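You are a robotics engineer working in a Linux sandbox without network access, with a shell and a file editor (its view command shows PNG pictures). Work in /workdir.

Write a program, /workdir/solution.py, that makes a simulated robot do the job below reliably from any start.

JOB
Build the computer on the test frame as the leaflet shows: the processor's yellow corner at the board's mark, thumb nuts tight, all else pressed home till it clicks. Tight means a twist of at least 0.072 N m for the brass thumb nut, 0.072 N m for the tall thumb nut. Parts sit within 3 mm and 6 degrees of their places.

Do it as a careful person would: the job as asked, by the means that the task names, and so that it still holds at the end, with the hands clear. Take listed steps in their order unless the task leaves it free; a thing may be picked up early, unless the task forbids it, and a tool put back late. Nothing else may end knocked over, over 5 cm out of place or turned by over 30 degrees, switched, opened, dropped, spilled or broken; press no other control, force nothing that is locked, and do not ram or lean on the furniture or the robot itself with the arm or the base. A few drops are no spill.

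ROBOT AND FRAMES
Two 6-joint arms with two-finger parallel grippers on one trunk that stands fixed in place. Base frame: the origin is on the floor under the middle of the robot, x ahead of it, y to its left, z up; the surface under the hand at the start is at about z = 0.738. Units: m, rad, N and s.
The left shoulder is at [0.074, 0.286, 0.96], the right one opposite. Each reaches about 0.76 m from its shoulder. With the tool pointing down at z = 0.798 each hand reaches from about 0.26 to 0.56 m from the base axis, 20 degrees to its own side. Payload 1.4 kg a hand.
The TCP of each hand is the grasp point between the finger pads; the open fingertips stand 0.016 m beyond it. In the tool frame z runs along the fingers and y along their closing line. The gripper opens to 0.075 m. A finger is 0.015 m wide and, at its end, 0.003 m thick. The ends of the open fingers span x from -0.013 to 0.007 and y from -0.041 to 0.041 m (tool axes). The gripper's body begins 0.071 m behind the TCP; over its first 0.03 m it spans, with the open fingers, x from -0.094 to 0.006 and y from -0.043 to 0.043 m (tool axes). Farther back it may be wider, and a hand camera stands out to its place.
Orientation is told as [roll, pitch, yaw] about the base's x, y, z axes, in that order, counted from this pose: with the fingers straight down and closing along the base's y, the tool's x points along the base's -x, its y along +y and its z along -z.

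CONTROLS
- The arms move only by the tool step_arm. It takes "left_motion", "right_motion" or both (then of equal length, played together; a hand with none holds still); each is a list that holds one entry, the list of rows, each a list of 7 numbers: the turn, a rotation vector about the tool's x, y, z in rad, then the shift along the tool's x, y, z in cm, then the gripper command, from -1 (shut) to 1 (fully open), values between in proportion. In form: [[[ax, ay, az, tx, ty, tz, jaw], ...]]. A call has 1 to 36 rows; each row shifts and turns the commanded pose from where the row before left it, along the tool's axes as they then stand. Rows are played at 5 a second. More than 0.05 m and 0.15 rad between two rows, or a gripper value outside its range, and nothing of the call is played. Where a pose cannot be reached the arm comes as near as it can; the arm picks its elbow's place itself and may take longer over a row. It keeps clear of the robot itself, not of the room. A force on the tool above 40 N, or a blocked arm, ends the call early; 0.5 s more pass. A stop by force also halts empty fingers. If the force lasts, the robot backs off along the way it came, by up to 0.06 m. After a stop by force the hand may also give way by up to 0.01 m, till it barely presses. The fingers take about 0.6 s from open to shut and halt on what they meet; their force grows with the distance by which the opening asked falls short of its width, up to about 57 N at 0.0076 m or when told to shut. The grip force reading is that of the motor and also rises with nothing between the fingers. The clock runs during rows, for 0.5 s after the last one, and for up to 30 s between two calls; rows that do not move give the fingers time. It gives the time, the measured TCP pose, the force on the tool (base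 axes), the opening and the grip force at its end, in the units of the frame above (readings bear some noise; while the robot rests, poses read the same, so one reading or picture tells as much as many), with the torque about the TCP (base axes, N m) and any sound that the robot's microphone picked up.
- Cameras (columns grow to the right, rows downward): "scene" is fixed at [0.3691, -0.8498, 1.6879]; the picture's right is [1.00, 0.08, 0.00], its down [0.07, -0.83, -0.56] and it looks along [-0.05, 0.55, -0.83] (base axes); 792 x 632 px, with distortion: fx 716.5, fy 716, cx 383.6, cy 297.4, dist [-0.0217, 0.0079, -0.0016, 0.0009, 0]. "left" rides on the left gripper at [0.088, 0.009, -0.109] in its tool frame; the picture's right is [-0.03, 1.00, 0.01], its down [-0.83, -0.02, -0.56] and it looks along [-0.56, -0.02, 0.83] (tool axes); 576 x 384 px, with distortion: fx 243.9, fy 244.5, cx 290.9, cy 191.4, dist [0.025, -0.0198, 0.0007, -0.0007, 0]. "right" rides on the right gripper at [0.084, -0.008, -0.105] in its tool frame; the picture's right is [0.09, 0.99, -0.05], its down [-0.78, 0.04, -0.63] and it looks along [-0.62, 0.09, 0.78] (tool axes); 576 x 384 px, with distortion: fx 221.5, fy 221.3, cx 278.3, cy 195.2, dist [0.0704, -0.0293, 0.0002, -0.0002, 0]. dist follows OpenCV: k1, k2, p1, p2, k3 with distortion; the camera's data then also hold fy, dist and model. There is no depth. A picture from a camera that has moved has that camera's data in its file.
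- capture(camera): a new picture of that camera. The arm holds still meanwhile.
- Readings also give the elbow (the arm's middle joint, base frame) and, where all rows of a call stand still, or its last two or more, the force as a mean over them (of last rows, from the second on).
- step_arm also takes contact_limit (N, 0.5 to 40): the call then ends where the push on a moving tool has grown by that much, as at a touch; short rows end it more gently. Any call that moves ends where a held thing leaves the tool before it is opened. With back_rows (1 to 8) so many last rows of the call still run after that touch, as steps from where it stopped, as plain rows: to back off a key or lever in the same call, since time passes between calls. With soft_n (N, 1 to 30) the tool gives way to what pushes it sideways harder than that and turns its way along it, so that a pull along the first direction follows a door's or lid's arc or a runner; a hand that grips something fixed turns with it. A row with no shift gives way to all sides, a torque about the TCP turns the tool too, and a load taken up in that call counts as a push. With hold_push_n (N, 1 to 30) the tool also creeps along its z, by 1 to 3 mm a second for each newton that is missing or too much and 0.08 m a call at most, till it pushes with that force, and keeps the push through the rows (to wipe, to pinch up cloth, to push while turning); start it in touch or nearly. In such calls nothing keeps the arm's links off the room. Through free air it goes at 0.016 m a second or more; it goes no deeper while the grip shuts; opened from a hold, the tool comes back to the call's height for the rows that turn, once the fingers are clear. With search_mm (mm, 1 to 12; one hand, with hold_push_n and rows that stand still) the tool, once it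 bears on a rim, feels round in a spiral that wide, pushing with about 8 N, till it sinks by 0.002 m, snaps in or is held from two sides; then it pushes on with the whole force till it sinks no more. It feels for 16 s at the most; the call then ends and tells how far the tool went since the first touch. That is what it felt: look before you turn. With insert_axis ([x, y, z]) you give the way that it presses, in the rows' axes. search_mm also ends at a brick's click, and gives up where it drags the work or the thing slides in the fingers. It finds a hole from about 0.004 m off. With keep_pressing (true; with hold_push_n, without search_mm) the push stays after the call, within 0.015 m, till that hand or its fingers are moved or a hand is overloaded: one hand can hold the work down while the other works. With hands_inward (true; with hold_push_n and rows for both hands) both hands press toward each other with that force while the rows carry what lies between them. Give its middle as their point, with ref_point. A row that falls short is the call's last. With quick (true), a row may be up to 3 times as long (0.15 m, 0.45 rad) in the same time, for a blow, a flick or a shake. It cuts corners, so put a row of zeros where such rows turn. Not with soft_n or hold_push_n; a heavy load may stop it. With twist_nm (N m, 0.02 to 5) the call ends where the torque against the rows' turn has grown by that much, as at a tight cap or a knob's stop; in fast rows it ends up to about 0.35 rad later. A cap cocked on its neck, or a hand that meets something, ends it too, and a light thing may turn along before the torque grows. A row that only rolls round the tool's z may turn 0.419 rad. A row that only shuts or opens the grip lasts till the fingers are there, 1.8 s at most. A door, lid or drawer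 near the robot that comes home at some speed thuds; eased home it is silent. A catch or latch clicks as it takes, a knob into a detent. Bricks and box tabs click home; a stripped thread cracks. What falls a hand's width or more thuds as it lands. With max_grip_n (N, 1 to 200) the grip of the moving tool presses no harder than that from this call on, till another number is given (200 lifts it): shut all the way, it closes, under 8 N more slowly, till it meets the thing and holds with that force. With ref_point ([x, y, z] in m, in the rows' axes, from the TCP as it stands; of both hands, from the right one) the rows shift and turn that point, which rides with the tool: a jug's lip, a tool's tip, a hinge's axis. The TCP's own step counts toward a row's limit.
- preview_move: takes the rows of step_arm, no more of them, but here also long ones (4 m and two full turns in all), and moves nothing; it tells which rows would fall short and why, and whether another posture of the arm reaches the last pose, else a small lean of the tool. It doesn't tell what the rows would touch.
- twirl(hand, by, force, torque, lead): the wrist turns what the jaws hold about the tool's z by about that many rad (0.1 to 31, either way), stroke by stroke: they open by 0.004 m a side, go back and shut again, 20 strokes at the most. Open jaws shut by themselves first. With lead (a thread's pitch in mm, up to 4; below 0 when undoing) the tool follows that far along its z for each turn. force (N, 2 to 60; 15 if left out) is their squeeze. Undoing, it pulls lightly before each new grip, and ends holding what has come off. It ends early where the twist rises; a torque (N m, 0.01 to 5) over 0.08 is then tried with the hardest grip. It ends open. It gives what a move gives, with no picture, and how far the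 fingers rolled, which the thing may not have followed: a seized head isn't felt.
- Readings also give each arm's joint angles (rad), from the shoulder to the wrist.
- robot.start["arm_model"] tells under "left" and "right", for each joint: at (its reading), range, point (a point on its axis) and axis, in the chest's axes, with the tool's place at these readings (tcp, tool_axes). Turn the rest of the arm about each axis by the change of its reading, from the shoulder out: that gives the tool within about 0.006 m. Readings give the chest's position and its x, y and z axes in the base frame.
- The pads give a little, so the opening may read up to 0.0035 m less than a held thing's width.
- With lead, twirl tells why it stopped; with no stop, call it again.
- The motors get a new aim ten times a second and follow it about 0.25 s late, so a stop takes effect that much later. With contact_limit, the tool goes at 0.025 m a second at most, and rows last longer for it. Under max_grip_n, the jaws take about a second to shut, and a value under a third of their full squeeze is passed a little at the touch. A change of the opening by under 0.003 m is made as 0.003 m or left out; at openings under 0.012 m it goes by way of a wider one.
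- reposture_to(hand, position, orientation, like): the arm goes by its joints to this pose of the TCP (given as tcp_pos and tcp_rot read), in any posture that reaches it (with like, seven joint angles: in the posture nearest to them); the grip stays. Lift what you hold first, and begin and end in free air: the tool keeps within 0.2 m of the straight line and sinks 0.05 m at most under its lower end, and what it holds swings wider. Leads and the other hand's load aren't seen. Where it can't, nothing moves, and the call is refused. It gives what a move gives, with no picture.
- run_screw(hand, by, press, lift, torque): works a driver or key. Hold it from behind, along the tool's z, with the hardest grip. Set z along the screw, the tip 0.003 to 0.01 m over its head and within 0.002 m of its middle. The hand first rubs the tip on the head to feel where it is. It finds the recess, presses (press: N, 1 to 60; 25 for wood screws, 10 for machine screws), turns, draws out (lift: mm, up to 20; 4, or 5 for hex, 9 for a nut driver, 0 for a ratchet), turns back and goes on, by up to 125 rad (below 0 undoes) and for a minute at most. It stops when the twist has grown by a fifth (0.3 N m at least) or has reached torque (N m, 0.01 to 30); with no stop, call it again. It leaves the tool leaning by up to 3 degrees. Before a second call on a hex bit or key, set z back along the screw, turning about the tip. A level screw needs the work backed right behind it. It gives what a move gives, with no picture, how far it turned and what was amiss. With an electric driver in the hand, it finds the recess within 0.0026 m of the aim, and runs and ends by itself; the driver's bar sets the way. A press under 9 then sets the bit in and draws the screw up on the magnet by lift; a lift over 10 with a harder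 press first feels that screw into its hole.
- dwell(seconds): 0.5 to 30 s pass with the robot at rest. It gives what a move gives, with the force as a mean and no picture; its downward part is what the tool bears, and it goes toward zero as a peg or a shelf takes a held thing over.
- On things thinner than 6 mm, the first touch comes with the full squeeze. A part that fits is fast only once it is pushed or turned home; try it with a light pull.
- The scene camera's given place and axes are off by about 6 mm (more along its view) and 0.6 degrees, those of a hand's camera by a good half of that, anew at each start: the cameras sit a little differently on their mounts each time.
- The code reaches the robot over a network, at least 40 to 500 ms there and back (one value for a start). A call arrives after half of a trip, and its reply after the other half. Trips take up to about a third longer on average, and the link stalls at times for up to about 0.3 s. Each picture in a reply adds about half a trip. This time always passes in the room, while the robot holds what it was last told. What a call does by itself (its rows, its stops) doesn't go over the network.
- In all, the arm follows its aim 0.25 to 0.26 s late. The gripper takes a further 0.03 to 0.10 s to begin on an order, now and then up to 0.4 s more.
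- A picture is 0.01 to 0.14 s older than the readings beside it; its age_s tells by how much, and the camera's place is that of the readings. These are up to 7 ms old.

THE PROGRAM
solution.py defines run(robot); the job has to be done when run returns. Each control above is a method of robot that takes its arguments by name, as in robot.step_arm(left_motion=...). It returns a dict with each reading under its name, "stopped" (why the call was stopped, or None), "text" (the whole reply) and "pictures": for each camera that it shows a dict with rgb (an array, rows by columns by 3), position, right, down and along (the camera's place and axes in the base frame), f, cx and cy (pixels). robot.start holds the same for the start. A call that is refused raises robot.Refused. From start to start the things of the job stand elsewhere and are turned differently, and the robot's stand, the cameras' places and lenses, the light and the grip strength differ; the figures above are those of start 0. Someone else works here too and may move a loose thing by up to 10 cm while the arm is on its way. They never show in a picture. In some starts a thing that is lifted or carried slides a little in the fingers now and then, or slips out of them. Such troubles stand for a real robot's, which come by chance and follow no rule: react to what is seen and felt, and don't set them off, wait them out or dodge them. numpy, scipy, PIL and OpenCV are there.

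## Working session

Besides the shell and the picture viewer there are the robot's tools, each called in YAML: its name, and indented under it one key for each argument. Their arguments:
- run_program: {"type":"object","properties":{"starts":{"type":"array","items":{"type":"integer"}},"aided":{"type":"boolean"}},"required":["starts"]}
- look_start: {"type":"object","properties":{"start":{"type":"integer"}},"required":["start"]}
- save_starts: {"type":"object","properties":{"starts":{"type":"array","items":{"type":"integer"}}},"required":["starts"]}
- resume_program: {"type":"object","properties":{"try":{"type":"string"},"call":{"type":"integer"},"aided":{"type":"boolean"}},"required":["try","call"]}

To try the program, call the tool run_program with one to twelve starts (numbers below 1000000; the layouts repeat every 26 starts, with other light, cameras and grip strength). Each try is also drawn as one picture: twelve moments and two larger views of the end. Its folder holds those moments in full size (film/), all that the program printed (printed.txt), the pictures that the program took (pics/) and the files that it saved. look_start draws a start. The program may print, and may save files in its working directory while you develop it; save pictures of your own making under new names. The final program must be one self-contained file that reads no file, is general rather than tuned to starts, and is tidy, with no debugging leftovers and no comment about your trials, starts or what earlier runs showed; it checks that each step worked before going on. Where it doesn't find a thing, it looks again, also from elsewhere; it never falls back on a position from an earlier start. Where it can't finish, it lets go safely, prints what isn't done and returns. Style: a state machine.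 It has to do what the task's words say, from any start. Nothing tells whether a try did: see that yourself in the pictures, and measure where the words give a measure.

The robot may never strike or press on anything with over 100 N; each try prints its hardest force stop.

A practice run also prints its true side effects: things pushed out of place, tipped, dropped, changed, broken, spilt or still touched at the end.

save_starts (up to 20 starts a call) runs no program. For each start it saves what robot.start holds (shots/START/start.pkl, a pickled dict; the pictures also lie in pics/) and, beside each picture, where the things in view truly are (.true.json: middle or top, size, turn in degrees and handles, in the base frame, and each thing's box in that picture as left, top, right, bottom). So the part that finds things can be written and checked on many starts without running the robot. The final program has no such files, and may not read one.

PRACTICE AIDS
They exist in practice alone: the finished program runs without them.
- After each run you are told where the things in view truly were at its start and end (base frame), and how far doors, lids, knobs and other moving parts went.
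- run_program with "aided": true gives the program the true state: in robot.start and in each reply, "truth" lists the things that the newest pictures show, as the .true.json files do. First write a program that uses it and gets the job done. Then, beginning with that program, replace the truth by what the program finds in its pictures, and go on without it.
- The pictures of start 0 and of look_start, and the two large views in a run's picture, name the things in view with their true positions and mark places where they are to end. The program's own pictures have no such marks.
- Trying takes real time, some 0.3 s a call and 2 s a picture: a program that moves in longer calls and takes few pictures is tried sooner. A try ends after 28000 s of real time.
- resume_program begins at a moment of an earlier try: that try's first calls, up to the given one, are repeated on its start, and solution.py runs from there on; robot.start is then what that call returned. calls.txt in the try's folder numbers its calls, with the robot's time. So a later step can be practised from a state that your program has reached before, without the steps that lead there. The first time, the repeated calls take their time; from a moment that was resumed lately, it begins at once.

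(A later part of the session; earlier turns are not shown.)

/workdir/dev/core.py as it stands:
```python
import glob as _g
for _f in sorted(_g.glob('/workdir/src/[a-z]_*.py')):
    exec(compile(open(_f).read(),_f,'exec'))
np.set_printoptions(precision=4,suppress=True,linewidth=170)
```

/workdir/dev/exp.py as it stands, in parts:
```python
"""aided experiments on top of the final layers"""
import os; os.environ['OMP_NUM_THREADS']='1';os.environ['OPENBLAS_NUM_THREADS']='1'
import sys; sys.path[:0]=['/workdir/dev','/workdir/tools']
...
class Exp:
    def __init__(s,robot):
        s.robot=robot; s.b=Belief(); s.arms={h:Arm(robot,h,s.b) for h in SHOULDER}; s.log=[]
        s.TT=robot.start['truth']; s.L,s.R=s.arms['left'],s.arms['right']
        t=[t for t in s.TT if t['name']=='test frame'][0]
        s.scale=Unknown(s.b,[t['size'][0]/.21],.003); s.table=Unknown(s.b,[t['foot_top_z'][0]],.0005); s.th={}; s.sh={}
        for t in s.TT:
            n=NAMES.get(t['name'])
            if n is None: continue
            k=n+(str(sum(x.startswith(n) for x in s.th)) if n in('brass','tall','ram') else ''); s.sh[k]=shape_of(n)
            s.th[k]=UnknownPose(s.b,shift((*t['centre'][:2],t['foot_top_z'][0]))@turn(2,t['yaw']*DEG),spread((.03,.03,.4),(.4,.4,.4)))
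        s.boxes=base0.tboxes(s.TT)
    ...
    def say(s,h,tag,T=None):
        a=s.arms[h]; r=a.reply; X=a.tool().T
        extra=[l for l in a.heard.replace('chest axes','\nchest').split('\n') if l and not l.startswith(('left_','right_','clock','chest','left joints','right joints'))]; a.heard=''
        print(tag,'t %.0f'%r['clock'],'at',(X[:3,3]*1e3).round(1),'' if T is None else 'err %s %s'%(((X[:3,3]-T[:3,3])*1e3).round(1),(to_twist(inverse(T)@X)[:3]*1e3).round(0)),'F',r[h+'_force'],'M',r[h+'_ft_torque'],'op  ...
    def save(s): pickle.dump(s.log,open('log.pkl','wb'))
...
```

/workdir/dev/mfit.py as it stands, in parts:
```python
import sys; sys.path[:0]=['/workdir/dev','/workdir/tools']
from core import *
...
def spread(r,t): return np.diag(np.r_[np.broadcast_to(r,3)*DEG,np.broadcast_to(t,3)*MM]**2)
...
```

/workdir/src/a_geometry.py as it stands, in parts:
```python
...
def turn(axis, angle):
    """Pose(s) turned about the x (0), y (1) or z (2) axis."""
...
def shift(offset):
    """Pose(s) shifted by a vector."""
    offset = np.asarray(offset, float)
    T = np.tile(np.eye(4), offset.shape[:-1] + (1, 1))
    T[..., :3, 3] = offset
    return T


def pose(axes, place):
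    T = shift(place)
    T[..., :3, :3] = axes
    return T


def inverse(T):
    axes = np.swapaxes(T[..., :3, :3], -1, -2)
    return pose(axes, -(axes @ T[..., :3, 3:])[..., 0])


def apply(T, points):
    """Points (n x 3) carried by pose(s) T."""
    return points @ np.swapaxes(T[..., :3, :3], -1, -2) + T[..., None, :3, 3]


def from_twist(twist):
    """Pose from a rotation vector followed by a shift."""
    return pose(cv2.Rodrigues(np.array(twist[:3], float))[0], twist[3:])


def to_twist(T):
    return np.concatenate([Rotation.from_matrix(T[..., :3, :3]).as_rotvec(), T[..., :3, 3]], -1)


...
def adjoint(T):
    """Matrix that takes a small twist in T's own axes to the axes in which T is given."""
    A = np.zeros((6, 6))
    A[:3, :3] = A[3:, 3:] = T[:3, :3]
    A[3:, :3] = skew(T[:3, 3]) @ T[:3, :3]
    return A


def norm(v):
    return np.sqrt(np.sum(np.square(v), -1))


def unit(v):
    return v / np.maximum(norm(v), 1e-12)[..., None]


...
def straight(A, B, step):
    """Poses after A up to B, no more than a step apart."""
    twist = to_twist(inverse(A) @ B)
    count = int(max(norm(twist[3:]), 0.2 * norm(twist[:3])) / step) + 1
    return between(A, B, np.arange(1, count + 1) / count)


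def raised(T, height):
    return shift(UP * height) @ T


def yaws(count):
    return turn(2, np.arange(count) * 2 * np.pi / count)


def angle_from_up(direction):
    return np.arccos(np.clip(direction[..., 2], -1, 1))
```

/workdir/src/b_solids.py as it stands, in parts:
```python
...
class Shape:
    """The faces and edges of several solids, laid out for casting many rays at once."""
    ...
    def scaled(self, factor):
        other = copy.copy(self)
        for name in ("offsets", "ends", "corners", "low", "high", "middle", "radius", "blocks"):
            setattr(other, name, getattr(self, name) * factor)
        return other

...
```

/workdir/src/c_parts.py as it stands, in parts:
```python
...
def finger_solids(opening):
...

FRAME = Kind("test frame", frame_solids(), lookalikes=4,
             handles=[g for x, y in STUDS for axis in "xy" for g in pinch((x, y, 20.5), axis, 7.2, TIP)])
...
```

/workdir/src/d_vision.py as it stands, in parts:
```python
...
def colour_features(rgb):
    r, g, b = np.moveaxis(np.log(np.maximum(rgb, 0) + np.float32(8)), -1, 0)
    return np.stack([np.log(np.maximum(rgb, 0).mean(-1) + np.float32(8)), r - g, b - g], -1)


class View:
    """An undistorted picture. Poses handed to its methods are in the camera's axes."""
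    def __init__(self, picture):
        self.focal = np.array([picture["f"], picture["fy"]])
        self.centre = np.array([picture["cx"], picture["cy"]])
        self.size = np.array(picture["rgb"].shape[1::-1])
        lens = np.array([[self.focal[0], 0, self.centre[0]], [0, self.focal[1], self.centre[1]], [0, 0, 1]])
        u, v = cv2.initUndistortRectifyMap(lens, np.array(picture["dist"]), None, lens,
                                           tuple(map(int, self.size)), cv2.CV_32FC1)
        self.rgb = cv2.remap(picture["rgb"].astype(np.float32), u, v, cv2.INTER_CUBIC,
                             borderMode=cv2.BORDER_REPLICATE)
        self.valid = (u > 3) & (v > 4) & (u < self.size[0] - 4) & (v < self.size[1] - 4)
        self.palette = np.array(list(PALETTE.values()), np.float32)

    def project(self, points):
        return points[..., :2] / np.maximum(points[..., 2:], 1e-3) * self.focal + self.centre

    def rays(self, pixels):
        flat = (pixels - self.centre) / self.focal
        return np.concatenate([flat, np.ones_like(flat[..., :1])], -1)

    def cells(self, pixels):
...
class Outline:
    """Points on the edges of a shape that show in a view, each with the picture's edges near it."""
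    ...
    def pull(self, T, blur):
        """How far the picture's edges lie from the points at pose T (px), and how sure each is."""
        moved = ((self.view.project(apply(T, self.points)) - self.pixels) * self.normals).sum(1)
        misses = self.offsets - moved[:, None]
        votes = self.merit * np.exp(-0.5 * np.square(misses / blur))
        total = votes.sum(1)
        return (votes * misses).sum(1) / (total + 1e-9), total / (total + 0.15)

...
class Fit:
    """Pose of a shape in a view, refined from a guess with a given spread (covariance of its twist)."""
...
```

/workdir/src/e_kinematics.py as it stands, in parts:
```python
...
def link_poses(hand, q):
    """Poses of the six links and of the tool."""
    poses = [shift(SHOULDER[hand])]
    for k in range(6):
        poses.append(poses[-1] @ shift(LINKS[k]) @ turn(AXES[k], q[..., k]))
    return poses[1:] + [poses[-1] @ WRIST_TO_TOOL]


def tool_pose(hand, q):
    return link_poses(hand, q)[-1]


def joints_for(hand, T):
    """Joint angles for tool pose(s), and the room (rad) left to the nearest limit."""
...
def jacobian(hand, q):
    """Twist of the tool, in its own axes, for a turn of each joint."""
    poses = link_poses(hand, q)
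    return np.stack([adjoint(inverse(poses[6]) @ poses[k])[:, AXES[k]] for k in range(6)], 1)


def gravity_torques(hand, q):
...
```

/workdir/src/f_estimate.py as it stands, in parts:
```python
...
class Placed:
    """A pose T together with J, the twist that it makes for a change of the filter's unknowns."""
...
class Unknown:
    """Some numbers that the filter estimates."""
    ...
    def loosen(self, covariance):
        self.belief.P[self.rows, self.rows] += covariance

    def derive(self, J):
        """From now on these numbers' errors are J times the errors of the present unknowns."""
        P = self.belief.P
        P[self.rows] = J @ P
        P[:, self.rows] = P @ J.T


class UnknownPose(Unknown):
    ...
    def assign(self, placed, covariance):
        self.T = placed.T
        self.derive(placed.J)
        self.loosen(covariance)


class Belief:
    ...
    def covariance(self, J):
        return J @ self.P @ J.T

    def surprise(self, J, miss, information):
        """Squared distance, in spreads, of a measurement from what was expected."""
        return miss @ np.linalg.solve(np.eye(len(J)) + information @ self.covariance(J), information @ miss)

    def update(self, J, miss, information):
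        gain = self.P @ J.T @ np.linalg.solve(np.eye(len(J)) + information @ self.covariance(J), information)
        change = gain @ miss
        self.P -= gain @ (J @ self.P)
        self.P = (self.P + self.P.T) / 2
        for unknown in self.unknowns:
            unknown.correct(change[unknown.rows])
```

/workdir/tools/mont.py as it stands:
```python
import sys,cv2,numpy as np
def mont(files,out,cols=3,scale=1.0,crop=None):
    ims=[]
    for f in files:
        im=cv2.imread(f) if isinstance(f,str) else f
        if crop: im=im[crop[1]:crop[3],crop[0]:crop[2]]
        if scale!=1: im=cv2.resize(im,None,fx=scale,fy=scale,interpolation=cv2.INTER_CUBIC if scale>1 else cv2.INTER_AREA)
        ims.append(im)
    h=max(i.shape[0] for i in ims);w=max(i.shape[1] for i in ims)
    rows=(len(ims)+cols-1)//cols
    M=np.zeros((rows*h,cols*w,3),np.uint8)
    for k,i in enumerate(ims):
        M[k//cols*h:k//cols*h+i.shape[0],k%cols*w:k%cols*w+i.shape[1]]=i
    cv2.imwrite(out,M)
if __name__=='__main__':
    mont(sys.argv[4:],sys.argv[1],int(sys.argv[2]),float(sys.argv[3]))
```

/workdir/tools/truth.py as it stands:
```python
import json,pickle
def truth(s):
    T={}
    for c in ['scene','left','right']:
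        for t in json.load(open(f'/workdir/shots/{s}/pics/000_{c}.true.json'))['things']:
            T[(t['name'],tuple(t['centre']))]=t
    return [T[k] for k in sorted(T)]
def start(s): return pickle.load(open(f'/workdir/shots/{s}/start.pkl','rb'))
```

View /workdir/v/a.png

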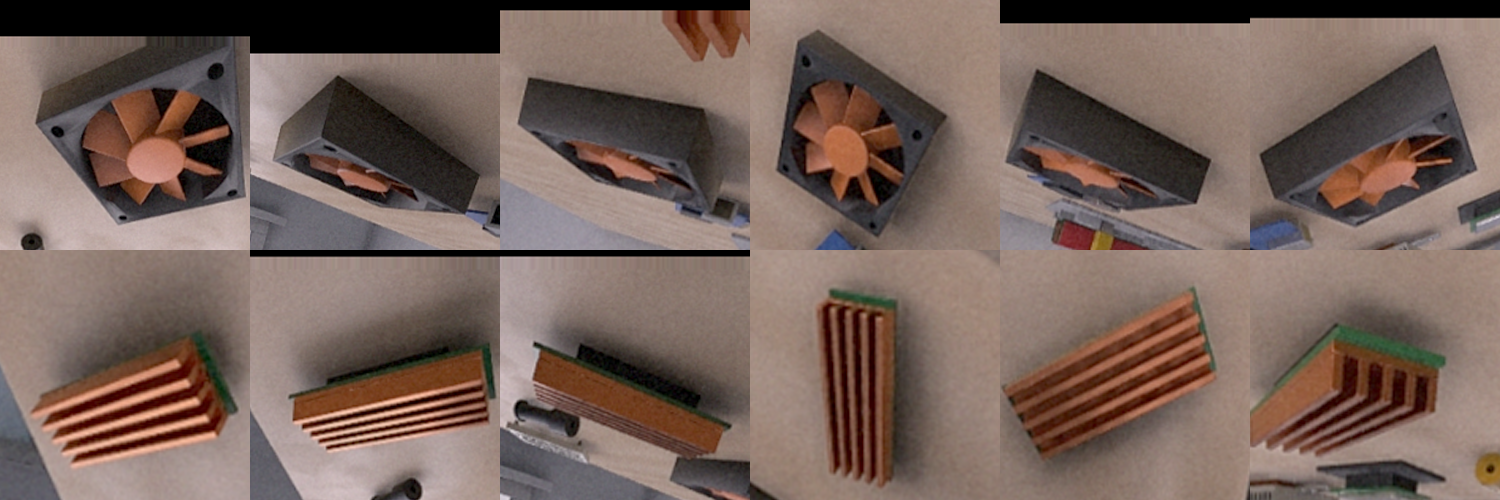

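```bash
cd /workdir && cat > src/g_arm.py <<'E'


# ---------------------------------------------------------------------------------------------
# One arm: where it truly is, and how to move it against its friction
# ---------------------------------------------------------------------------------------------

FULL_OPENING = 0.075
ROW_SHIFT, ROW_TURN, ROWS_PER_CALL = 0.045, 0.135, 36
JOINT_SIGNS = {"left": np.array([-1, 1, 1, 1, 1, 1]), "right": np.array([1, 1, 1, 1, -1, -1])}
JOINT_ZEROS = np.array([0, 0, 1, 1, 1, 0]) * np.pi / 2


class Setback(Exception):
    """A step did not work out and has to be tried again."""


def camera_pose(picture):
    u, _, v = np.linalg.svd(np.c_[picture["right"], picture["down"], picture["along"]])
    return pose(u @ v, picture["position"])


class Arm:
    """q holds the angles that the motors read. All poses passed in or out are true ones."""

    UNFORESEEN = np.array([1.6, 0.7, 0.8, 1.1, 1.0, 0.8]) * 1e-3

    def __init__(self, robot, hand, belief):
        self.robot, self.hand, self.belief = robot, hand, belief
        self.base = UnknownPose(belief, shift(SHOULDER[hand]), spread((0.7, 0.7, 0.05), 2.5))
        self.mount = UnknownPose(belief, np.eye(4), spread(0.4, 4.0))
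        self.offsets = Unknown(belief, np.zeros(6), [0.015, 0.015, 0.015, 0.035, 0.035, 0.035])
        self.sag = Unknown(belief, np.array([0, 0.8, 0.8, 5, 3, 0]) * 1e-3, np.array([0, 0.4, 0.5, 2, 3, 0]) * 1e-3)
        self.lash = Unknown(belief, np.array([2.8, 1.2, 0.1, 0.3, 0.8, 0.8]) * 1e-3, 0.5e-3)
        self.unforeseen = Unknown(belief, np.zeros(6), self.UNFORESEEN)
        self.side, self.bias, self.effort, self.band_gain = np.zeros(6), np.zeros(6), np.zeros(6), np.ones(6)
        self.q, self.heard, self.jaws, self.squeeze = None, "", FULL_OPENING, 200
        self.take(robot.start)
        axes = Rotation.from_euler("xyz", robot.start[hand + "_tcp_rot"]).as_matrix()
        self.command = pose(axes, robot.start[hand + "_tcp_pos"]) @ DOWN
        self.told_mount = inverse(self.command) @ camera_pose(robot.capture(camera=hand)["pictures"][hand])
        self.mount.T = self.told_mount

    def take(self, reply):
        self.reply, self.opening = reply, reply[self.hand + "_opening"]
        self.heard += reply["text"]
        q = (np.delete(reply[self.hand + "_joint angles"], 2) - JOINT_ZEROS) * JOINT_SIGNS[self.hand]
        if self.q is not None:
            moved = q - self.q
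            self.side = np.clip(self.side + moved / 0.004, -1, 1)
            kept = np.exp(-abs(moved) / np.array([0.02, 0.15, 0.15, 0.15, 0.15, 0.15]) - 0.05)
            self.unforeseen.value *= kept
            self.unforeseen.derive(kept[:, None] * self.unforeseen.J)
            self.unforeseen.loosen(np.diag((1 - kept ** 2) * self.UNFORESEEN ** 2))
        self.q = q

    def capture(self):
        return self.robot.capture(camera=self.hand)["pictures"][self.hand]

    def errors(self, q, side):
        """True angles less read ones."""
        load = gravity_torques(self.hand, q) - self.effort
        return self.offsets.value + self.sag.value * load - self.lash.value * side + self.unforeseen.value

    def footing(self):
        return self.base.placed() @ shift(-SHOULDER[self.hand])

    def placed(self):
        true = self.q + self.errors(self.q, self.side)
        J = (self.offsets.J + (gravity_torques(self.hand, self.q) - self.effort)[:, None] * self.sag.J
             - self.side[:, None] * self.lash.J + self.unforeseen.J)
        return self.footing() @ Placed(tool_pose(self.hand, true), jacobian(self.hand, true) @ J)

    @property
    def T(self):
        return self.pose_at(self.q + self.errors(self.q, self.side))

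    def camera(self):
        return self.placed() @ self.mount.placed()

    def pose_at(self, angles):
        return self.footing().T @ tool_pose(self.hand, angles)

    def angles(self, T):
        return joints_for(self.hand, inverse(self.footing().T) @ T)[0]

    def room(self, T):
        """The room (rad) that is left to the arm's limits at pose(s) T."""
        q, room = joints_for(self.hand, inverse(self.footing().T) @ T)
        q = q - self.offsets.value
        return np.minimum(room, np.minimum(q - LOWEST, HIGHEST - q).min(-1))

    def band(self, q):
        """How far the command has to lead a joint to keep it sliding."""
        load = abs(gravity_torques(self.hand, q) - self.effort)
        return self.band_gain * (np.array([3.8, 2, 1, 6.5, 7, 6.5]) + np.array([0, 1.1, 1, 1, 1, 0]) * load) * 1e-3

    def send(self, commands):
        """Play rows that take the commanded pose through these joint angles."""
        aims, last = [], joints_for(self.hand, self.command)[0]
        for q in commands:
            for count in itertools.count(1):
                poses = tool_pose(self.hand, np.linspace(last, q, count + 1))
                steps = to_twist(inverse(poses[:-1]) @ poses[1:])
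                if norm(steps[:, :3]).max() < ROW_TURN and norm(steps[:, 3:]).max() < ROW_SHIFT:
                    break
            aims += list(poses[1:])
            last = q
        for first in range(0, len(aims), ROWS_PER_CALL):
            rows = []
            for aim in aims[first:first + ROWS_PER_CALL]:
                step = to_twist(inverse(self.command) @ aim)
                step = np.r_[step[:3].round(3), step[3:].round(4)]
                self.command = self.command @ from_twist(step)
                rows.append([*step[:3].tolist(), *(step[3:] * 100).tolist(), 2 * self.jaws / FULL_OPENING - 1])
            self.take(self.robot.step_arm(**{self.hand + "_motion": [rows]}, max_grip_n=self.squeeze))
            if self.reply["stopped"] or "out of reach" in self.reply["text"]:
                why = self.reply["stopped"] or "out of reach"
                self.command, self.effort = tool_pose(self.hand, self.q), np.zeros(6)
                raise Setback(f"the {self.hand} arm was stopped: {why}")

    def resync(self):
        """Make sure of the commanded pose after the robot has moved it by itself."""
        here = tool_pose(self.hand, self.q)
        self.take(self.robot.reposture_to(
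            hand=self.hand, position=here[:3, 3].tolist(),
            orientation=Rotation.from_matrix((here @ DOWN)[:3, :3]).as_euler("xyz").tolist(),
            like=np.insert(self.q * JOINT_SIGNS[self.hand] + JOINT_ZEROS, 2, 0).tolist()))
        self.command = here

    def follow(self, poses, free=True):
        """Go through poses, one a row. In free air, learn from what is left of the way."""
        self.effort = np.zeros(6)
        last, side = self.q + self.errors(self.q, self.side), self.side
        strain = np.clip((joints_for(self.hand, self.command)[0] - self.q - self.bias) / self.band(self.q), -1, 1)
        commands, travel = [], np.zeros(6)
        for true in self.angles(np.array(poses)):
            step, last = true - last, true
            travel = np.where(step * travel < 0, 0, travel) + step
            strain, side = (np.clip(state + step / 0.0015, -1, 1) for state in (strain, side))
            q = true - self.errors(true, side)
            commands.append(np.clip(q + self.bias + self.band(q) * strain, LOWEST + 0.005, HIGHEST - 0.005))
        self.send(commands)
        if free:
            miss = np.clip(q - self.q, -0.02, 0.02) * (abs(strain) > 0.99)
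            self.bias += 0.3 * miss
            lagging = np.clip(miss * strain / self.band(q), -1, 1) * (abs(travel) > 0.01)
            self.band_gain = np.clip(self.band_gain + 0.08 * lagging, 0.5, 1.8)

    def line(self, T, step=0.015, free=True):
        self.follow(straight(self.T, T, step), free)

    def settle(self, T, within=0.6 * MM, tries=6):
        """Correct until the tool rests at T; its height matters less than its place."""
        for _ in range(tries):
            here = self.T
            miss = (here[:3, 3] - T[:3, 3]) * (1, 1, 0.4)
            if norm(miss) < within and norm(to_twist(inverse(here) @ T)[:3]) < 0.012:
                return
            self.follow([T])

    def exert(self, poses, forces, point):
        """Go through poses, one a row, while pushing with these forces at a point."""
        commands = []
        for T, force in zip(poses, forces):
            true = self.angles(T)
            wrench = np.array([np.cross(point - T[:3, 3], force), force]) @ T[:3, :3]
            self.effort = jacobian(self.hand, true).T @ wrench.ravel()
            command = true - self.errors(true, self.side) + self.bias + self.effort / STIFFNESS
            commands.append(np.clip(command, LOWEST + 0.005, HIGHEST - 0.005))
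        self.send(commands)

    def grip(self, opening, squeeze=200):
        self.jaws, self.squeeze = float(np.clip(opening, 0, FULL_OPENING)), squeeze
        self.send([joints_for(self.hand, self.command)[0]])
E
cat > src/h_world.py <<'E'


# ---------------------------------------------------------------------------------------------
# What is known of the things on the table, kept up to date from the hands' pictures
# ---------------------------------------------------------------------------------------------

class Thing:
    """A part whose pose is kept against its parent: the table, an arm or another thing. No parent: not found."""

    def __init__(self, world, kind):
        self.world, self.kind, self.parent = world, kind, None
        self.pose = UnknownPose(world.belief, np.eye(4), 0.0)
        self.evidence = np.zeros(len(kind.lookalikes))

    def placed(self):
        return self.parent.placed() @ self.pose.placed()

    @property
    def T(self):
        return self.parent.T @ self.pose.T

    @property
    def shape(self):
        return self.kind.shape.scaled(self.world.size)

    @property
    def middle(self):
        return apply(self.T, self.shape.middle[None])[0]

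    def attach(self, parent, placed=None, covariance=0.0):
        self.pose.assign(parent.placed().inverse() @ (placed or self.placed()), covariance)
        self.parent = parent

    def relabel(self, turned):
        """Give the part other axes of its own, without moving it."""
        self.pose.assign(self.pose.placed() @ turned, 0.0)

    def play(self, axes, degrees, millimetres):
        """Covariance, in the part's axes, of a twist that has these spreads in other axes."""
        A = adjoint(inverse(self.T) @ axes)
        return A @ spread(degrees, millimetres) @ A.T

    def freedom(self):
        """How the part may have moved unnoticed: sliding between the fingers, or on what it lies on."""
        if isinstance(self.parent, Arm):
            return self.play(self.parent.T @ shift((0, 0, 0.01)), (1.5, 8, 1.5), (3, 0.4, 3))
        return self.play(shift(self.middle), (0.5, 0.5, 5), (4, 4, 0.5))


class World:
    def __init__(self, robot, kinds):
        self.belief = Belief()
        self.arms = [Arm(robot, hand, self.belief) for hand in SHOULDER]
        self.scale = Unknown(self.belief, [0.97], 0.04)
        self.table = UnknownPose(self.belief, shift((0, 0, 0.74)), spread(0, (0, 0, 8)))
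        self.things = [Thing(self, kind) for kind in kinds]

    @property
    def size(self):
        return self.scale.value[0]

    @property
    def level(self):
        return self.table.T[2, 3]

    def sized(self, place):
        """A shift given in mm at full size."""
        offset = np.array(place) * MM
        return Placed(shift(offset * self.size), np.outer(np.r_[0, 0, 0, offset], self.scale.J))

    def known(self, but=()):
        return [thing for thing in self.things if thing.parent and thing not in but]

    def of_kind(self, kind):
        return [thing for thing in self.things if thing.kind is kind]

    def held_by(self, arm):
        return next((thing for thing in self.things if thing.parent is arm), None)

    def other(self, arm):
        return self.arms[arm is self.arms[0]]

    def bodies(self, view, but=()):
        """Shapes and poses, in the camera's axes, of all that may show in a view."""
        eye = inverse(view.arm.T @ view.arm.mount.T)
        hands = [(Shape(finger_solids(arm.opening)), eye @ arm.T) for arm in self.arms if arm not in but]
        return hands + [(thing.shape, eye @ thing.T) for thing in self.known(but)]

    def look(self, arm):
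        view = View(arm.capture())
        view.arm = arm
        return view

    def seen_from(self, view, placed):
        """A pose in the camera's axes. A kit that is larger than believed looks nearer."""
        seen = view.arm.camera().inverse() @ placed
        seen.J[3:] -= np.outer(seen.T[:3, 3] @ seen.T[:3, :3] / self.size, self.scale.J)
        return seen

    def reading(self, seen, fit):
        """A fit as a measurement for the filter."""
        damping = np.linalg.inv(self.belief.covariance(seen.J) + spread(2, 3)) * 0.1
        miss = to_twist(inverse(seen.T) @ fit.pose) + np.linalg.solve(fit.information + damping, fit.gradient)
        return seen.J, miss, fit.information / 4

    def learn(self, J, miss, information):
        self.belief.update(J, miss, information / max(1, self.belief.surprise(J, miss, information) / 12) ** 2)

    def see_fingers(self, view):
        """The fingers in a picture tell where the camera sits on the hand."""
        seen = view.arm.mount.placed().inverse()
        fit = Fit(view, Shape(finger_solids(view.arm.opening)), seen.T, self.belief.covariance(seen.J) + spread(0.3, 1),
                  reaches=(12, 6, 3, 2))
        if fit.quality > 0.5:
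            J, miss, information = self.reading(seen, fit)
            self.learn(J, miss, np.linalg.solve(np.eye(6) + information @ spread(1, 0.7), information))

    def track(self, view, thing):
        """Refine a thing's pose. True: it is there; False: it is not; None: the view does not show its place."""
        seen, shape, others = self.seen_from(view, thing.placed()), thing.shape, self.bodies(view, [thing])
        doubt = 2 * self.belief.covariance(seen.J) + spread(0.3, 0.5)
        fit = search(view, shape, seen.T, doubt, others)
        if fit.length < 15:
            return None
        if fit.quality < 0.55 or self.belief.surprise(*self.reading(seen, fit)) > 25:
            moved = search(view, shape, seen.T, doubt + thing.freedom(), others)
            if moved.quality > max(fit.quality + 0.04, 0.4):
                thing.pose.loosen(thing.freedom())
                fit = moved
        self.last = fit, self.belief.surprise(*self.reading(seen, fit)), self.reading(seen, fit)[1]
        if fit.quality < 0.4:
            return False
        self.learn(*self.reading(seen, fit))
        return True
E
python - <<'E'
s=open('/workdir/src/d_vision.py').read()
s=s.replace('''        self.palette = np.array(list(PALETTE.values()), np.float32)
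''','''        self.palette = np.array(list(PALETTE.values()), np.float32)
        features = colour_features(self.rgb[10:230:3, ::3]).reshape(-1, 3)
        wooden = (abs(features[:, 1] - 0.18) < 0.25) & (features[:, 1] - features[:, 2] > 0.2) & (features[:, 2] > -0.8)
        if wooden.sum() > 200:
            brightness, *self.palette[0, 1:3] = np.median(features[wooden], 0)
        else:
            brightness = np.percentile(features[:, 0], 70)
        self.palette[:, 0] += brightness
''')
s+='''

def search(view, shape, guess, doubt, others):
    """The best of as many fits, from scattered guesses, as the doubt about the pose calls for."""
    middle = adjoint(shift(-shape.middle)) @ doubt @ adjoint(shift(-shape.middle)).T
    astray = np.sqrt(np.trace(middle[3:, 3:]) + np.trace(middle[:3, :3]) * shape.radius ** 2 / 3)
    pixels = astray * view.focal[0] / max(norm(apply(guess, shape.middle[None])[0]), 0.05)
    reaches = [reach for reach in (20, 10) if reach < 2.5 * pixels] + [5, 3, 2]
    scatter = np.random.default_rng(0).normal(size=(int(min(pixels, 16)), 6)) @ np.linalg.cholesky(doubt).T
    best = Fit(view, shape, guess, doubt, others, reaches)
    for twist in scatter[2:]:
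        if best.quality > 0.6 or not best.length:
            break
        fit = Fit(view, shape, guess @ from_twist(0.8 * twist), doubt, others, reaches)
        best = max(best, fit, key=lambda f: f.quality)
    return best
'''
open('/workdir/src/d_vision.py','w').write(s)
E
cat > src/i_motion.py <<'E'


# ---------------------------------------------------------------------------------------------
# Keeping clear of things, travelling, and choosing from where to look
# ---------------------------------------------------------------------------------------------

CHEST_BEAM = np.array([[-0.1, -0.45, 0.79], [0.17, 0.45, 0.85]])
FINGER_ROWS = [(14.7, -2.5, 5.4, 1.3, 1.3), (11, -5.3, 5.3, 1.5, 1.5), (6, -9, 5.2, 1.9, 1.9), (0, -13.7, 5, 2.3, 2.3),
               (-7, -19, 4.4, 3.2, 2.9), (-15, -26, 3.8, 4.3, 3.6), (-25, -38, 2, 7.5, 5.5), (-38, -54, 0, 11.5, 8)]
HAND_BLOCKS = np.array([[[-30, -45, -20], [8, 45, 16]], [[-98, -48, -210], [8, 48, -20]], [[8, -25, -140], [110, 25, -92]]]) * MM


def hand_balls(arm, opening):
    """Middles and radii of balls that cover a hand, in the tool's axes."""
    balls = [(x, side * (opening / MM / 2 + y), z, radius) for z, x0, x1, y, radius in FINGER_ROWS
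             for x in np.linspace(x0, x1, 5) for side in (-1, 1)]
    balls += [(x, y, z, 15) for x in (-84, -58, -33, -8) for y in (-32, 0, 32) for z in (-60, -88) if y or z < -70]
    balls += [(-44, 0, z, 40) for z in (-120, -155, -190)]
    camera = arm.mount.T[:3, 3] / MM + (6, 0, -8)
    balls += [(*camera, 20), (*(camera - (30, 0, 5)), 12), (*(camera - (60, 0, 10)), 12)]
    return np.array(balls) * MM


def part_balls(shape):
    """Points all over the underside and the top of a part's bounding box."""
    counts = np.ceil((shape.high - shape.low) / 0.02).astype(int) + 1
    axes = [np.linspace(*span) for span in zip(shape.low, shape.high, counts)]
    return np.array([(*point, 0) for point in itertools.product(*axes)])


class Clutter:
    """The table and sets of blocks, each set with its pose."""

    def __init__(self, level, groups):
        self.level, self.groups = level, groups

    @classmethod
    def around(cls, world, arm=None, but=()):
        """All that is in the way of an arm; given none, the other hand is left out."""
        groups = [(np.eye(4), CHEST_BEAM[None])]
        groups += [(thing.T, thing.shape.blocks) for thing in world.known(but) if thing.parent is not arm]
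        if arm:
            other = world.other(arm)
            forearm = other.footing().T @ link_poses(other.hand, other.q)[2]
            groups += [(other.T, HAND_BLOCKS + [[-0.02], [0.02]]), (forearm, np.array([[[-0.07, -0.08, -0.05], [0.32, 0.08, 0.13]]]))]
        return cls(world.level, groups)

    def gap(self, poses, balls, enough=0.03):
        """For each pose, the least distance of balls that ride on it from the clutter."""
        middles = apply(poses, balls[:, :3])
        radii = np.broadcast_to(balls[:, 3], middles.shape[:-1])
        gaps = np.minimum(middles[..., 2] - self.level - radii, enough)
        for T, blocks in self.groups:
            local = (middles - T[:3, 3]) @ T[:3, :3]
            near = np.maximum(blocks[:, 0].min(0) - local, local - blocks[:, 1].max(0)).max(-1) - radii < gaps
            points, least = local[near], np.inf
            for low, high in blocks if len(points) else ():
                outside = np.maximum(low - points, points - high)
                least = np.minimum(least, norm(np.maximum(outside, 0)) + np.minimum(outside.max(-1), 0))
            gaps[near] = np.minimum(gaps[near], least - radii[near])
        return gaps.min(-1)


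def load_balls(world, arm):
    balls, held = hand_balls(arm, arm.opening), world.held_by(arm)
    if held:
        points = part_balls(held.shape)
        balls = np.vstack([balls, np.c_[apply(held.pose.T, points[:, :3]), points[:, 3]]])
    return balls


def lifted(arm, T, height):
    """T raised to a height, and drawn toward the shoulder as far as the arm's reach makes necessary."""
    inward = unit((SHOULDER[arm.hand] - T[:3, 3]) * (1, 1, 0))
    for share, back in itertools.product((1, 0.6, 0.3), (0, 0.02, 0.04, 0.07, -0.03)):
        above = shift(share * max(height - T[2, 3], 0) * UP + back * inward) @ T
        if arm.room(above) > 0.04:
            return above
    return T


def travel(world, arm, goal):
    """Take the hand to a pose by the lowest way that is clear."""
    clutter, balls, start = Clutter.around(world, arm), load_balls(world, arm), arm.T
    ends = clutter.gap(np.array([start, goal]), balls)
    best, best_gap = None, -np.inf
    for height in world.level + np.array([0, 0.1, 0.14, 0.19, 0.25, 0.32]):
        up, over = lifted(arm, start, height), lifted(arm, goal, height)
        across = arm.pose_at(np.linspace(arm.angles(up), arm.angles(over), 24))
        length = norm(np.diff(apply(across, balls[:, :3]), axis=0)).sum(0).max()
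        spare = clutter.gap(across, balls).min() - min(0.025, ends.min() - 0.004 + 0.1 * length)
        if spare > best_gap:
            best, best_gap = (up, over), spare
        if spare >= 0:
            break
    if best_gap < -0.022:
        raise Setback(f"no clear way for the {arm.hand} hand")
    up, over = best
    eased = arm.pose_at(arm.angles(over) + np.clip(arm.angles(up) - arm.angles(over), -0.03, 0.03))
    arm.follow([*straight(start, up, 0.025), up, eased, *straight(over, goal, 0.025), goal])


def park(world, arm):
    """Take a hand out of the way, to its own side."""
    outward = np.sign(SHOULDER[arm.hand][1])
    rest = shift(SHOULDER[arm.hand]) @ turn(2, outward) @ shift((0.22, 0, 0.03)) @ DOWN
    if norm(arm.T[:3, 3] - rest[:3, 3]) > 0.03:
        travel(world, arm, rest)


def make_way(world, arm, goal):
    """Park the other hand if it is anywhere near this one's way to a pose."""
    other = world.other(arm)
    way = arm.pose_at(np.linspace(arm.angles(arm.T), arm.angles(goal), 8))[:, :2, 3]
    reaching = np.linspace(SHOULDER[other.hand], other.T[:3, 3], 8)[:, :2]
    if norm(way[:, None] - reaching).min() < 0.27:
        park(world, other)


def go(world, arm, goal):
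    make_way(world, arm, goal)
    travel(world, arm, goal)


def vantage(world, arm, point, distance, preference):
    """The best pose from which a hand's camera has a point in clear view, and its cost.

    preference gives the cost of each direction of view."""
    leans = turn(1, -np.arange(-30, 61, 15) * DEG)[:, None] @ turn(0, np.array([0, -0.4, 0.4]))
    hands = (yaws(24)[:, None] @ leans.reshape(-1, 4, 4) @ DOWN).reshape(-1, 4, 4)
    cameras = hands @ arm.mount.T
    directions = cameras[:, :3, :3] @ unit(np.array([0, -0.33, 1]))
    stretches = np.array([1, 1.2, 1.45, 1.75, 2.1])[:, None]
    poses = shift(point - cameras[:, :3, 3] - distance * stretches[..., None] * directions) @ hands
    way = abs(arm.angles(poses) - arm.q) @ np.array([0.3, 0.1, 0.1, 0.1, 0.3, 0.1])
    costs = np.where(arm.room(poses) > 0.1, preference(directions) + 2 * (stretches - 1) + way, np.inf).ravel()
    poses, order = poses.reshape(-1, 4, 4), np.argsort(costs)[:np.isfinite(costs).sum()]
    clutter, balls = Clutter.around(world), load_balls(world, arm)
    for batch in np.array_split(order, len(order) // 50 + 1):
        for k in batch[clutter.gap(poses[batch], balls) > 0.022]:
            yield poses[k], costs[k]
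E
cat > src/j_transfer.py <<'E'


# ---------------------------------------------------------------------------------------------
# Choosing hand and grasp, and where to set a part down when one grasp cannot do it all
# ---------------------------------------------------------------------------------------------

STAND_OFF = 0.035


def gape(world, grasp):
    """How far the jaws open to pass over a part."""
    return min(grasp.width * world.size + 0.009, FULL_OPENING)


def backed_off(poses, distance=STAND_OFF):
    """Where a hand comes from to take hold, and goes to after letting go: back along the fingers, and up."""
    return shift(distance * unit(UP - poses[..., :3, 2])) @ poses


class Grips:
    """The cost of holding a part with each arm and grasp, for any poses of the part."""

    def __init__(self, world, thing, grasps):
        self.world, self.grasps = world, grasps
        self.tools = np.array([grasp.tool(world.size) for grasp in grasps])
        self.openings = np.array([gape(world, grasp) for grasp in grasps])
        self.clutter = Clutter.around(world, but=[thing])
        itself = Clutter(-np.inf, [(np.eye(4), thing.shape.blocks)])
        self.own = np.array([[grasp.cost if itself.gap(tool, hand_balls(arm, opening)) > 0 else np.inf
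                              for grasp, tool, opening in zip(grasps, self.tools, self.openings)] for arm in world.arms])

    def by_reach(self, poses):
        """Costs indexed by pose, arm and grasp."""
        hands = poses[..., None, :, :] @ self.tools
        room = np.stack([np.minimum(arm.room(hands), arm.room(raised(hands, 0.03))) for arm in self.world.arms], -2)
        lean, slant = angle_from_up(-hands[..., :3, 2]), abs(hands[..., 2, 1])
        awkward = np.where((lean < 1.25) & (slant < 0.3), lean ** 2 + 8 * slant, np.inf)[..., None, :]
        return np.where(room > 0.04, self.own + awkward + 10 * np.maximum(0.25 - room, 0), np.inf)

    def by_clearance(self, poses, costs):
        """These costs, raised where the hand comes close to other things."""
        costs = costs.copy()
        for (a, arm), opening in itertools.product(enumerate(self.world.arms), np.unique(self.openings)):
            p, g = np.nonzero(np.isfinite(costs[:, a]) & (self.openings == opening))
            hands, balls = poses[p] @ self.tools[g], hand_balls(arm, opening)
            balls[:, 3] += 0.03 * np.maximum(-balls[:, 2], 0)
            gap = self.clutter.gap(np.array([hands, backed_off(hands, 0.02)]), balls, 0.003).min(0)
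            costs[p, a, g] += np.where(gap > -0.001, 400 * (0.003 - gap), np.inf)
        return costs

    def at(self, poses):
        return self.by_clearance(poses, self.by_reach(poses))


class Leg:
    """One pick and place: turned is the way round in which the part is taken, goal the pose in which it is left."""

    def __init__(self, arm, grasp, turned, goal, final, cost):
        self.arm, self.grasp, self.turned, self.goal, self.final, self.cost = arm, grasp, turned, goal, final, cost
E
cat > dev/h.py <<'E'
"""harness for physics experiments on the final layers"""
import os; os.environ['OMP_NUM_THREADS']='1';os.environ['OPENBLAS_NUM_THREADS']='1'
import sys; sys.path[:0]=['/workdir/dev','/workdir/tools']
import core, pickle, traceback, time
from core import *
from mfit import overlay
cv2.setNumThreads(1)
KIT=[FRAME,BOARD,SINK,FAN,GUARD,CARD,MEMORY,MEMORY,STORAGE,PROCESSOR,STICK]+[BRASS_NUT]*4+[TALL_NUT]*2
def seed(w,TT):
    f=[t for t in TT if t['name']=='test frame'][0]; w.scale.value[0]=f['size'][0]/.21; w.table.T=shift((0,0,f['foot_top_z'][0]))
    P=w.belief.P; P[w.scale.rows,w.scale.rows]=.004**2; P[w.table.rows,w.table.rows]*=.01
    for t in TT:
        th=next((x for x in w.things if x.kind.name in t['name'] and not x.parent),None)
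        if th is None: continue
        R=turn(2,t['yaw']*DEG)@(ON_X_FACES[0] if t['tilt']>45 else np.eye(4))
        if th.kind is CARD: R=turn(2,t['yaw']*DEG)@ON_X_FACES[0]
        T=shift(np.array(t['centre'])-R[:3,:3]@th.shape.middle)@R; T[2,3]+=t['foot_top_z'][0]-apply(T,th.shape.corners)[:,2].min()
        th.attach(w.table,w.table.placed()@(inverse(w.table.T)@T)); k=4 if th.kind is CARD else .05 if th.shape.radius>.1 else .5
        th.pose.loosen(th.play(shift(th.middle),(k,k,1),(.7,.7,.3)))
class H:
    def __init__(s,robot):
        s.robot=robot; s.w=World(robot,KIT); s.L,s.R=s.w.arms; seed(s.w,robot.start['truth']); s.n=0
    def t(s,kind,i=0): return s.w.of_kind(kind)[i]
    def see(s,arm,things=None,tag='',show=(),quiet=False):
        v=s.w.look(arm); out=[]
        for t in (s.w.known() if things is None else things):
            r=s.w.track(v,t)
            if r is not None: f,sur,miss=s.w.last; out.append(f'{t.kind.name[:6]} {"ok" if r else "NO"} q{f.quality:.2f} s{sur:.0f}'+(f' {(miss*1e3).round(1)}' if things else ''))
        s.n+=1
        if not quiet: print(f'  see#{s.n}',tag,arm.hand,'; '.join(out))
        im=cv2.resize(v.rgb[:,:,::-1].clip(0,255),None,fx=2,fy=2,interpolation=cv2.INTER_CUBIC); im=(255*(im.clip(0,255)/255)**.75).astype(np.uint8); cv2.imwrite(f'r{s.n:03d}.jpg',im)
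        for t in (s.w.known() if things is None else things):
            T=s.w.seen_from(v,t.placed()).T; o=Outline(v,t.shape,T,s.w.bodies(v,[t]),2,900)
            if len(o.points):
                for u,k in zip(o.pixels,o.pull(T,.8)[1]): cv2.circle(im,tuple(((u*2+.5)*16).astype(int)),8,(255,255,0) if k>.4 else (255,0,255),-1,cv2.LINE_AA,4)
        cv2.imwrite(f'o{s.n:03d}.jpg',im); return v
    def calib(s,arm,points,n=2,d=.24):
        used=[]
        for p in points:
            for k in range(n):
                pref=lambda D:2*np.maximum(D[:,2]+.75,0)*4+sum(np.exp(-norm(D-u)**2/.3)*2 for u in used[-4:])
                T,c=next(vantage(s.w,arm,p,d,pref)); go(s.w,arm,T); used.append(unit(p-(T@arm.mount.T)[:3,3]))
                v=s.see(arm,quiet=True); s.w.see_fingers(v)
    def truth(s,name):
        for t in s.robot.capture(camera='scene')['truth']:
            if name in t['name']: print('TRUTH',{k:v for k,v in t.items() if k not in('box','size')})
    def say(s,a,tag,T=None):
        r=a.reply; X=a.T
        extra=[l for l in a.heard.replace('chest axes','\nchest').split('\n') if l and not l.startswith(('left_','right_','clock','chest','left joints','right joints'))]; a.heard=''
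        print(tag,'t%.0f'%r['clock'],(X[:3,3]*1e3).round(1) if T is None else 'err %s %s'%(((X[:3,3]-T[:3,3])*1e3).round(1),(to_twist(inverse(T)@X)[:3]*1e3).round(0)),'F',r[a.hand+'_force'],'op %.1f'%(a.opening*1e3),extra or '')
def wrap(fn):
    def run(robot):
        e=H(robot)
        try: fn(e)
        except Exception: traceback.print_exc(file=sys.stdout)
        print('\n'*2000)
    return run
E
python - <<'E'
import sys; sys.path[:0]=['/workdir/dev','/workdir/tools']
from h import *
from truth import truth
for t in truth(0): print(t['name'],t['centre'],t['yaw'],t['tilt'])
E
```

```text
brass thumb nut [0.294, -0.306, 0.744] 75.0 90
brass thumb nut [0.326, 0.064, 0.744] 63.0 90
brass thumb nut [0.389, 0.335, 0.744] -174.0 90
brass thumb nut [0.474, 0.305, 0.744] 100.0 90
cooling fan [0.382, -0.452, 0.745] -2.0 0
fan guard [0.316, -0.597, 0.743] -63.0 0
heat sink [0.452, -0.297, 0.755] -5.0 0
mainboard [0.434, 0.176, 0.753] -168.0 0
memory module [0.593, -0.36, 0.757] 90.0 3
memory module [0.624, -0.36, 0.757] 90.0 3
network card [0.466, -0.438, 0.743] -18.0 90
processor [0.358, -0.302, 0.751] -99.0 0
storage module [0.282, -0.41, 0.745] -71.0 0
tall thumb nut [0.282, -0.499, 0.744] -125.0 88
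tall thumb nut [0.32, 0.138, 0.744] -120.0 88
test frame [0.433, -0.068, 0.756] 169.0 0
```

```bash
cd /workdir && cat >> dev/h.py <<'E'
def best_leg(e,th,goals,arms=(0,1)):
    G=Grips(e.w,th,th.kind.grasps); A=G.at(th.T@th.kind.turns); B=G.at(goals)
    C=A.min(0)+B.min(0); C[[a for a in (0,1) if a not in arms]]=np.inf; a,g=np.unravel_index(C.argmin(),C.shape)
    print('leg',th.kind.name,a,'lean %.0f'%(G.grasps[g].lean/DEG),'w',G.grasps[g].width,'cost',A.min(0)[a,g].round(2),B.min(0)[a,g].round(2)); assert np.isfinite(C.min())
    return Leg(e.w.arms[a],G.grasps[g],th.kind.turns[A[:,a,g].argmin()],goals[B[:,a,g].argmin()],True,C.min())
def xpick(e,th,leg,lift=.03):
    w,a=e.w,leg.arm; th.relabel(leg.turned); hand=lambda:th.T@leg.grasp.tool(w.size)
    a.jaws=gape(w,leg.grasp); go(w,a,backed_off(hand(),.045)); v=e.see(a,[th],'hover'); w.see_fingers(v)
    a.line(backed_off(hand(),.025)); e.see(a,[th],'near')
    a.line(hand(),.008); e.say(a,'down',hand()); a.settle(hand(),1e-3,3); e.say(a,'settled',hand()); e.see(a,[th],'at')
    a.grip(0,th.kind.squeeze); e.say(a,'gripped',hand())
    th.attach(a,covariance=th.play(a.T,(2,2,3),(.7,2,.5)))
    # between the jaws
    rel=th.pose.placed()@leg.grasp.tool(w.size); tw=to_twist(rel.T); w.belief.update(rel.J[[0,2,4]],-tw[[0,2,4]],np.diag([1/.015**2,1/.015**2,1/.0004**2]))
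    e.see(a,[th],'held')
    if lift: a.line(raised(a.T,lift),.008); e.say(a,'lifted'); e.see(a,[th],'lifted'); print('in hand',(to_twist(th.pose.T@leg.grasp.tool(w.size))*1e3).round(1))
def rel(th,S):
    return (to_twist(inverse(S)@th.T)*1e3).round(1)
def xhover(e,th,base,seat,heights,watch=None):
    w,a=e.w,th.parent; hand=lambda h:raised(base.T@seat,h)@inverse(th.pose.T); watch=watch or [base]
    for k,h in enumerate(heights):
        if k==0 and h>.015: go(w,a,hand(h))
        else: a.line(hand(h),.006); a.settle(hand(h))
        e.see(a,[*watch,th],'hover'); print('   rel',rel(th,base.T@seat))
    return hand
def xpush(e,th,base,seat,F,n=3,tag='push',see=True,watch=None):
    a=th.parent; S=base.T@seat; h=(inverse(S)@th.T)[2,3]; T=raised(S,h)@inverse(th.pose.T)
    a.exert([T]*n,[-UP*F*k for k in np.linspace(.5,1,n)],S[:3,3]); e.say(a,f'{tag} {F}N rel {rel(th,S)}')
    if see: e.see(a,[*(watch or [base]),th],tag); print('   rel',rel(th,base.T@seat))
def helper(e,a,point,d=.2):
    b=e.w.other(a); own=unit(point-a.camera().T[:3,3]); cl=Clutter.around(e.w,b)
    for T,c in vantage(e.w,b,point,d,lambda D:3*abs(D@own)+4*abs(D[:,2]+.55)):
        if cl.gap(T,hand_balls(b,b.opening))>.025: travel(e.w,b,T); return b
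E
cat > solution.py <<'E'
import sys; sys.path[:0]=['/workdir/dev','/workdir/tools']
from h import *
@wrap
def run(e):
    w=e.w; F,B=e.t(FRAME),e.t(BOARD)
    e.calib(e.R,[F.middle,e.t(FAN).middle,e.t(SINK).middle],2)
    e.calib(e.L,[B.middle,F.middle],3); e.see(e.L)
    seat=w.sized((0,0,25.2)).T
    leg=best_leg(e,B,(F.T@seat)[None]); xpick(e,B,leg,.05); a=leg.arm
    hand=xhover(e,B,F,seat,[.03,.016,.014])
    b=helper(e,a,F.middle,.25); e.see(b,[F,B],'helper'); print('   rel',rel(B,F.T@seat)); e.truth('mainboard'); e.truth('frame')
    hand=xhover(e,B,F,seat,[.013]); e.see(b,[F,B],'helper'); print('   rel',rel(B,F.T@seat))
    for h in (.009,.004,-.002):
        a.line(hand(h),.002,free=False); e.say(a,'down',hand(h)); e.see(a,[F,B]); e.see(b,[F,B]); print('   rel',rel(B,F.T@seat))
    xpush(e,B,F,seat,5); e.truth('mainboard')
    a.grip(gape(w,leg.grasp)); B.attach(F,covariance=spread(1,1)); a.line(backed_off(a.T)); e.say(a,'released'); e.see(a,[F,B]); e.see(b,[F,B]); print('   rel',rel(B,F.T@seat)); e.truth('mainboard')
E
```

```text
(no output)
```

run_program:
  starts: [0]
  aided: true

```text
start 0: the program ran to its end; ended at 8 s after 5 calls; force stops 0; side effects: none; picture: runs/014_start0/film.png
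truly, at the start (base frame, m): test frame middle [0.433, -0.068, 0.756], turned 169.0 degrees; mainboard middle [0.434, 0.176, 0.753], turned -168.0 degrees; processor middle [0.358, -0.302, 0.751], turned -99.0 degrees; heat sink middle [0.452, -0.297, 0.755], turned -5.0 degrees; brass thumb nut middle [0.326, 0.064, 0.744], turned 63.0 degrees; brass thumb nut middle [0.294, -0.306, 0.744], turned 75.0 degrees; brass thumb nut middle [0.389, 0.335, 0.744], turned -174.0 degrees; brass thumb nut middle [0.474, 0.305, 0.744], turned 100.0 degrees; storage module middle [0.282, -0.41, 0.745], turned -71.0 degrees; tall thumb nut middle [0.32, 0.138, 0.744], turned -120.0 degrees; tall thumb nut middle [0.282, -0.499, 0.744], turned -125.0 degrees; cooling fan middle [0.382, -0.452, 0.745], turned -2.0 degrees; fan guard middle [0.316, -0.597, 0.743], turned -63.0 degrees; memory module middle [0.593, -0.36, 0.757], turned 90.0 degrees; memory module middle [0.624, -0.36, 0.757], turned 90.0 degrees; network card middle [0.466, -0.438, 0.743], turned -18.0 degrees
truly, at the end (base frame, m): test frame middle [0.433, -0.068, 0.756], turned 169.0 degrees; mainboard middle [0.434, 0.176, 0.753], turned -168.0 degrees; processor middle [0.358, -0.302, 0.751], turned -99.0 degrees; heat sink middle [0.452, -0.297, 0.755], turned -5.0 degrees; brass thumb nut middle [0.326, 0.064, 0.744], turned 63.0 degrees; brass thumb nut middle [0.294, -0.306, 0.744], turned 75.0 degrees; brass thumb nut middle [0.389, 0.335, 0.744], turned -174.0 degrees; brass thumb nut middle [0.474, 0.305, 0.744], turned 100.0 degrees; storage module middle [0.282, -0.41, 0.745], turned -71.0 degrees; tall thumb nut middle [0.32, 0.138, 0.744], turned -120.0 degrees; tall thumb nut middle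 [0.282, -0.499, 0.744], turned -125.0 degrees; cooling fan middle [0.382, -0.452, 0.745], turned -2.0 degrees; fan guard middle [0.316, -0.597, 0.743], turned -63.0 degrees; memory module middle [0.593, -0.36, 0.757], turned 90.0 degrees; memory module middle [0.624, -0.36, 0.757], turned 90.0 degrees; network card middle [0.466, -0.438, 0.743], turned -18.0 degrees
, material = self.view.cast([(shape, T), *others], probes)
                           ~~~~~~~~~~~~~~^^^^^^^^^^^^^^^^^^^^^^^^^^^^^^^
  File "/workdir/src/d_vision.py", line 66, in cast
    nearness, met = shape.cast(inverse(T)[:3, 3], rays[near] @ T[:3, :3])
                    ~~~~~~~~~~^^^^^^^^^^^^^^^^^^^^^^^^^^^^^^^^^^^^^^^^^^^
  File "/workdir/src/b_solids.py", line 118, in cast
    count = len(self.solids)
                ^^^^^^^^^^^
AttributeError: 'Shape' object has no attribute 'solids'
```

```bash
cd /workdir && cat > tools/last.sh <<'E'
#!/bin/bash
d=$(ls -d /workdir/runs/*${1:+_start$1} | tail -1); echo $d; grep -v '^$' $d/printed.txt | sed 's/  */ /g; s/\[ /[/g' | cut -c1-${2:-260}
E
chmod +x tools/last.sh; tools/last.sh
```

```text
/workdir/runs/014_start0
Traceback (most recent call last):
 File "/workdir/dev/h.py", line 54, in run
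 try: fn(e)
 ~~^^^
 File "solution.py", line 6, in run
 e.calib(e.R,[F.middle,e.t(FAN).middle,e.t(SINK).middle],2)
 ~~~~~~~^^^^^^^^^^^^^^^^^^^^^^^^^^^^^^^^^^^^^^^^^^^^^^^^^^^
 File "/workdir/dev/h.py", line 43, in calib
 v=s.see(arm,quiet=True); s.w.see_fingers(v)
 File "/workdir/dev/h.py", line 27, in see
 r=s.w.track(v,t)
 File "/workdir/src/h_world.py", line 122, in track
 fit = search(view, shape, seen.T, doubt, others)
 File "/workdir/src/d_vision.py", line 209, in search
 best = Fit(view, shape, guess, doubt, others, reaches)
 File "/workdir/src/d_vision.py", line 190, in __init__
 self.outline = Outline(view, shape, self.pose, others, reach, 450 if reach < 4 else 250)
 ~~~~~~~^^^^^^^^^^^^^^^^^^^^^^^^^^^^^^^^^^^^^^^^^^^^^^^^^^^^^^^^^^^^^^^^^^
 File "/workdir/src/d_vision.py", line 81, in __init__
 self.keep_clear_points(shape, T, others)
 ~~~~~~~~~~~~~~~~~~~~~~^^^^^^^^^^^^^^^^^^
 File "/workdir/src/d_vision.py", line 114, in keep_clear_points
 body, face, material = self.view.cast([(shape, T), *others], probes)
 ~~~~~~~~~~~~~~^^^^^^^^^^^^^^^^^^^^^^^^^^^^^^^
 File "/workdir/src/d_vision.py", line 66, in cast
 nearness, met = shape.cast(inverse(T)[:3, 3], rays[near] @ T[:3, :3])
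 ~~~~~~~~~~^^^^^^^^^^^^^^^^^^^^^^^^^^^^^^^^^^^^^^^^^^^
 File "/workdir/src/b_solids.py", line 118, in cast
 count = len(self.solids)
 ^^^^^^^^^^^
AttributeError: 'Shape' object has no attribute 'solids'
```

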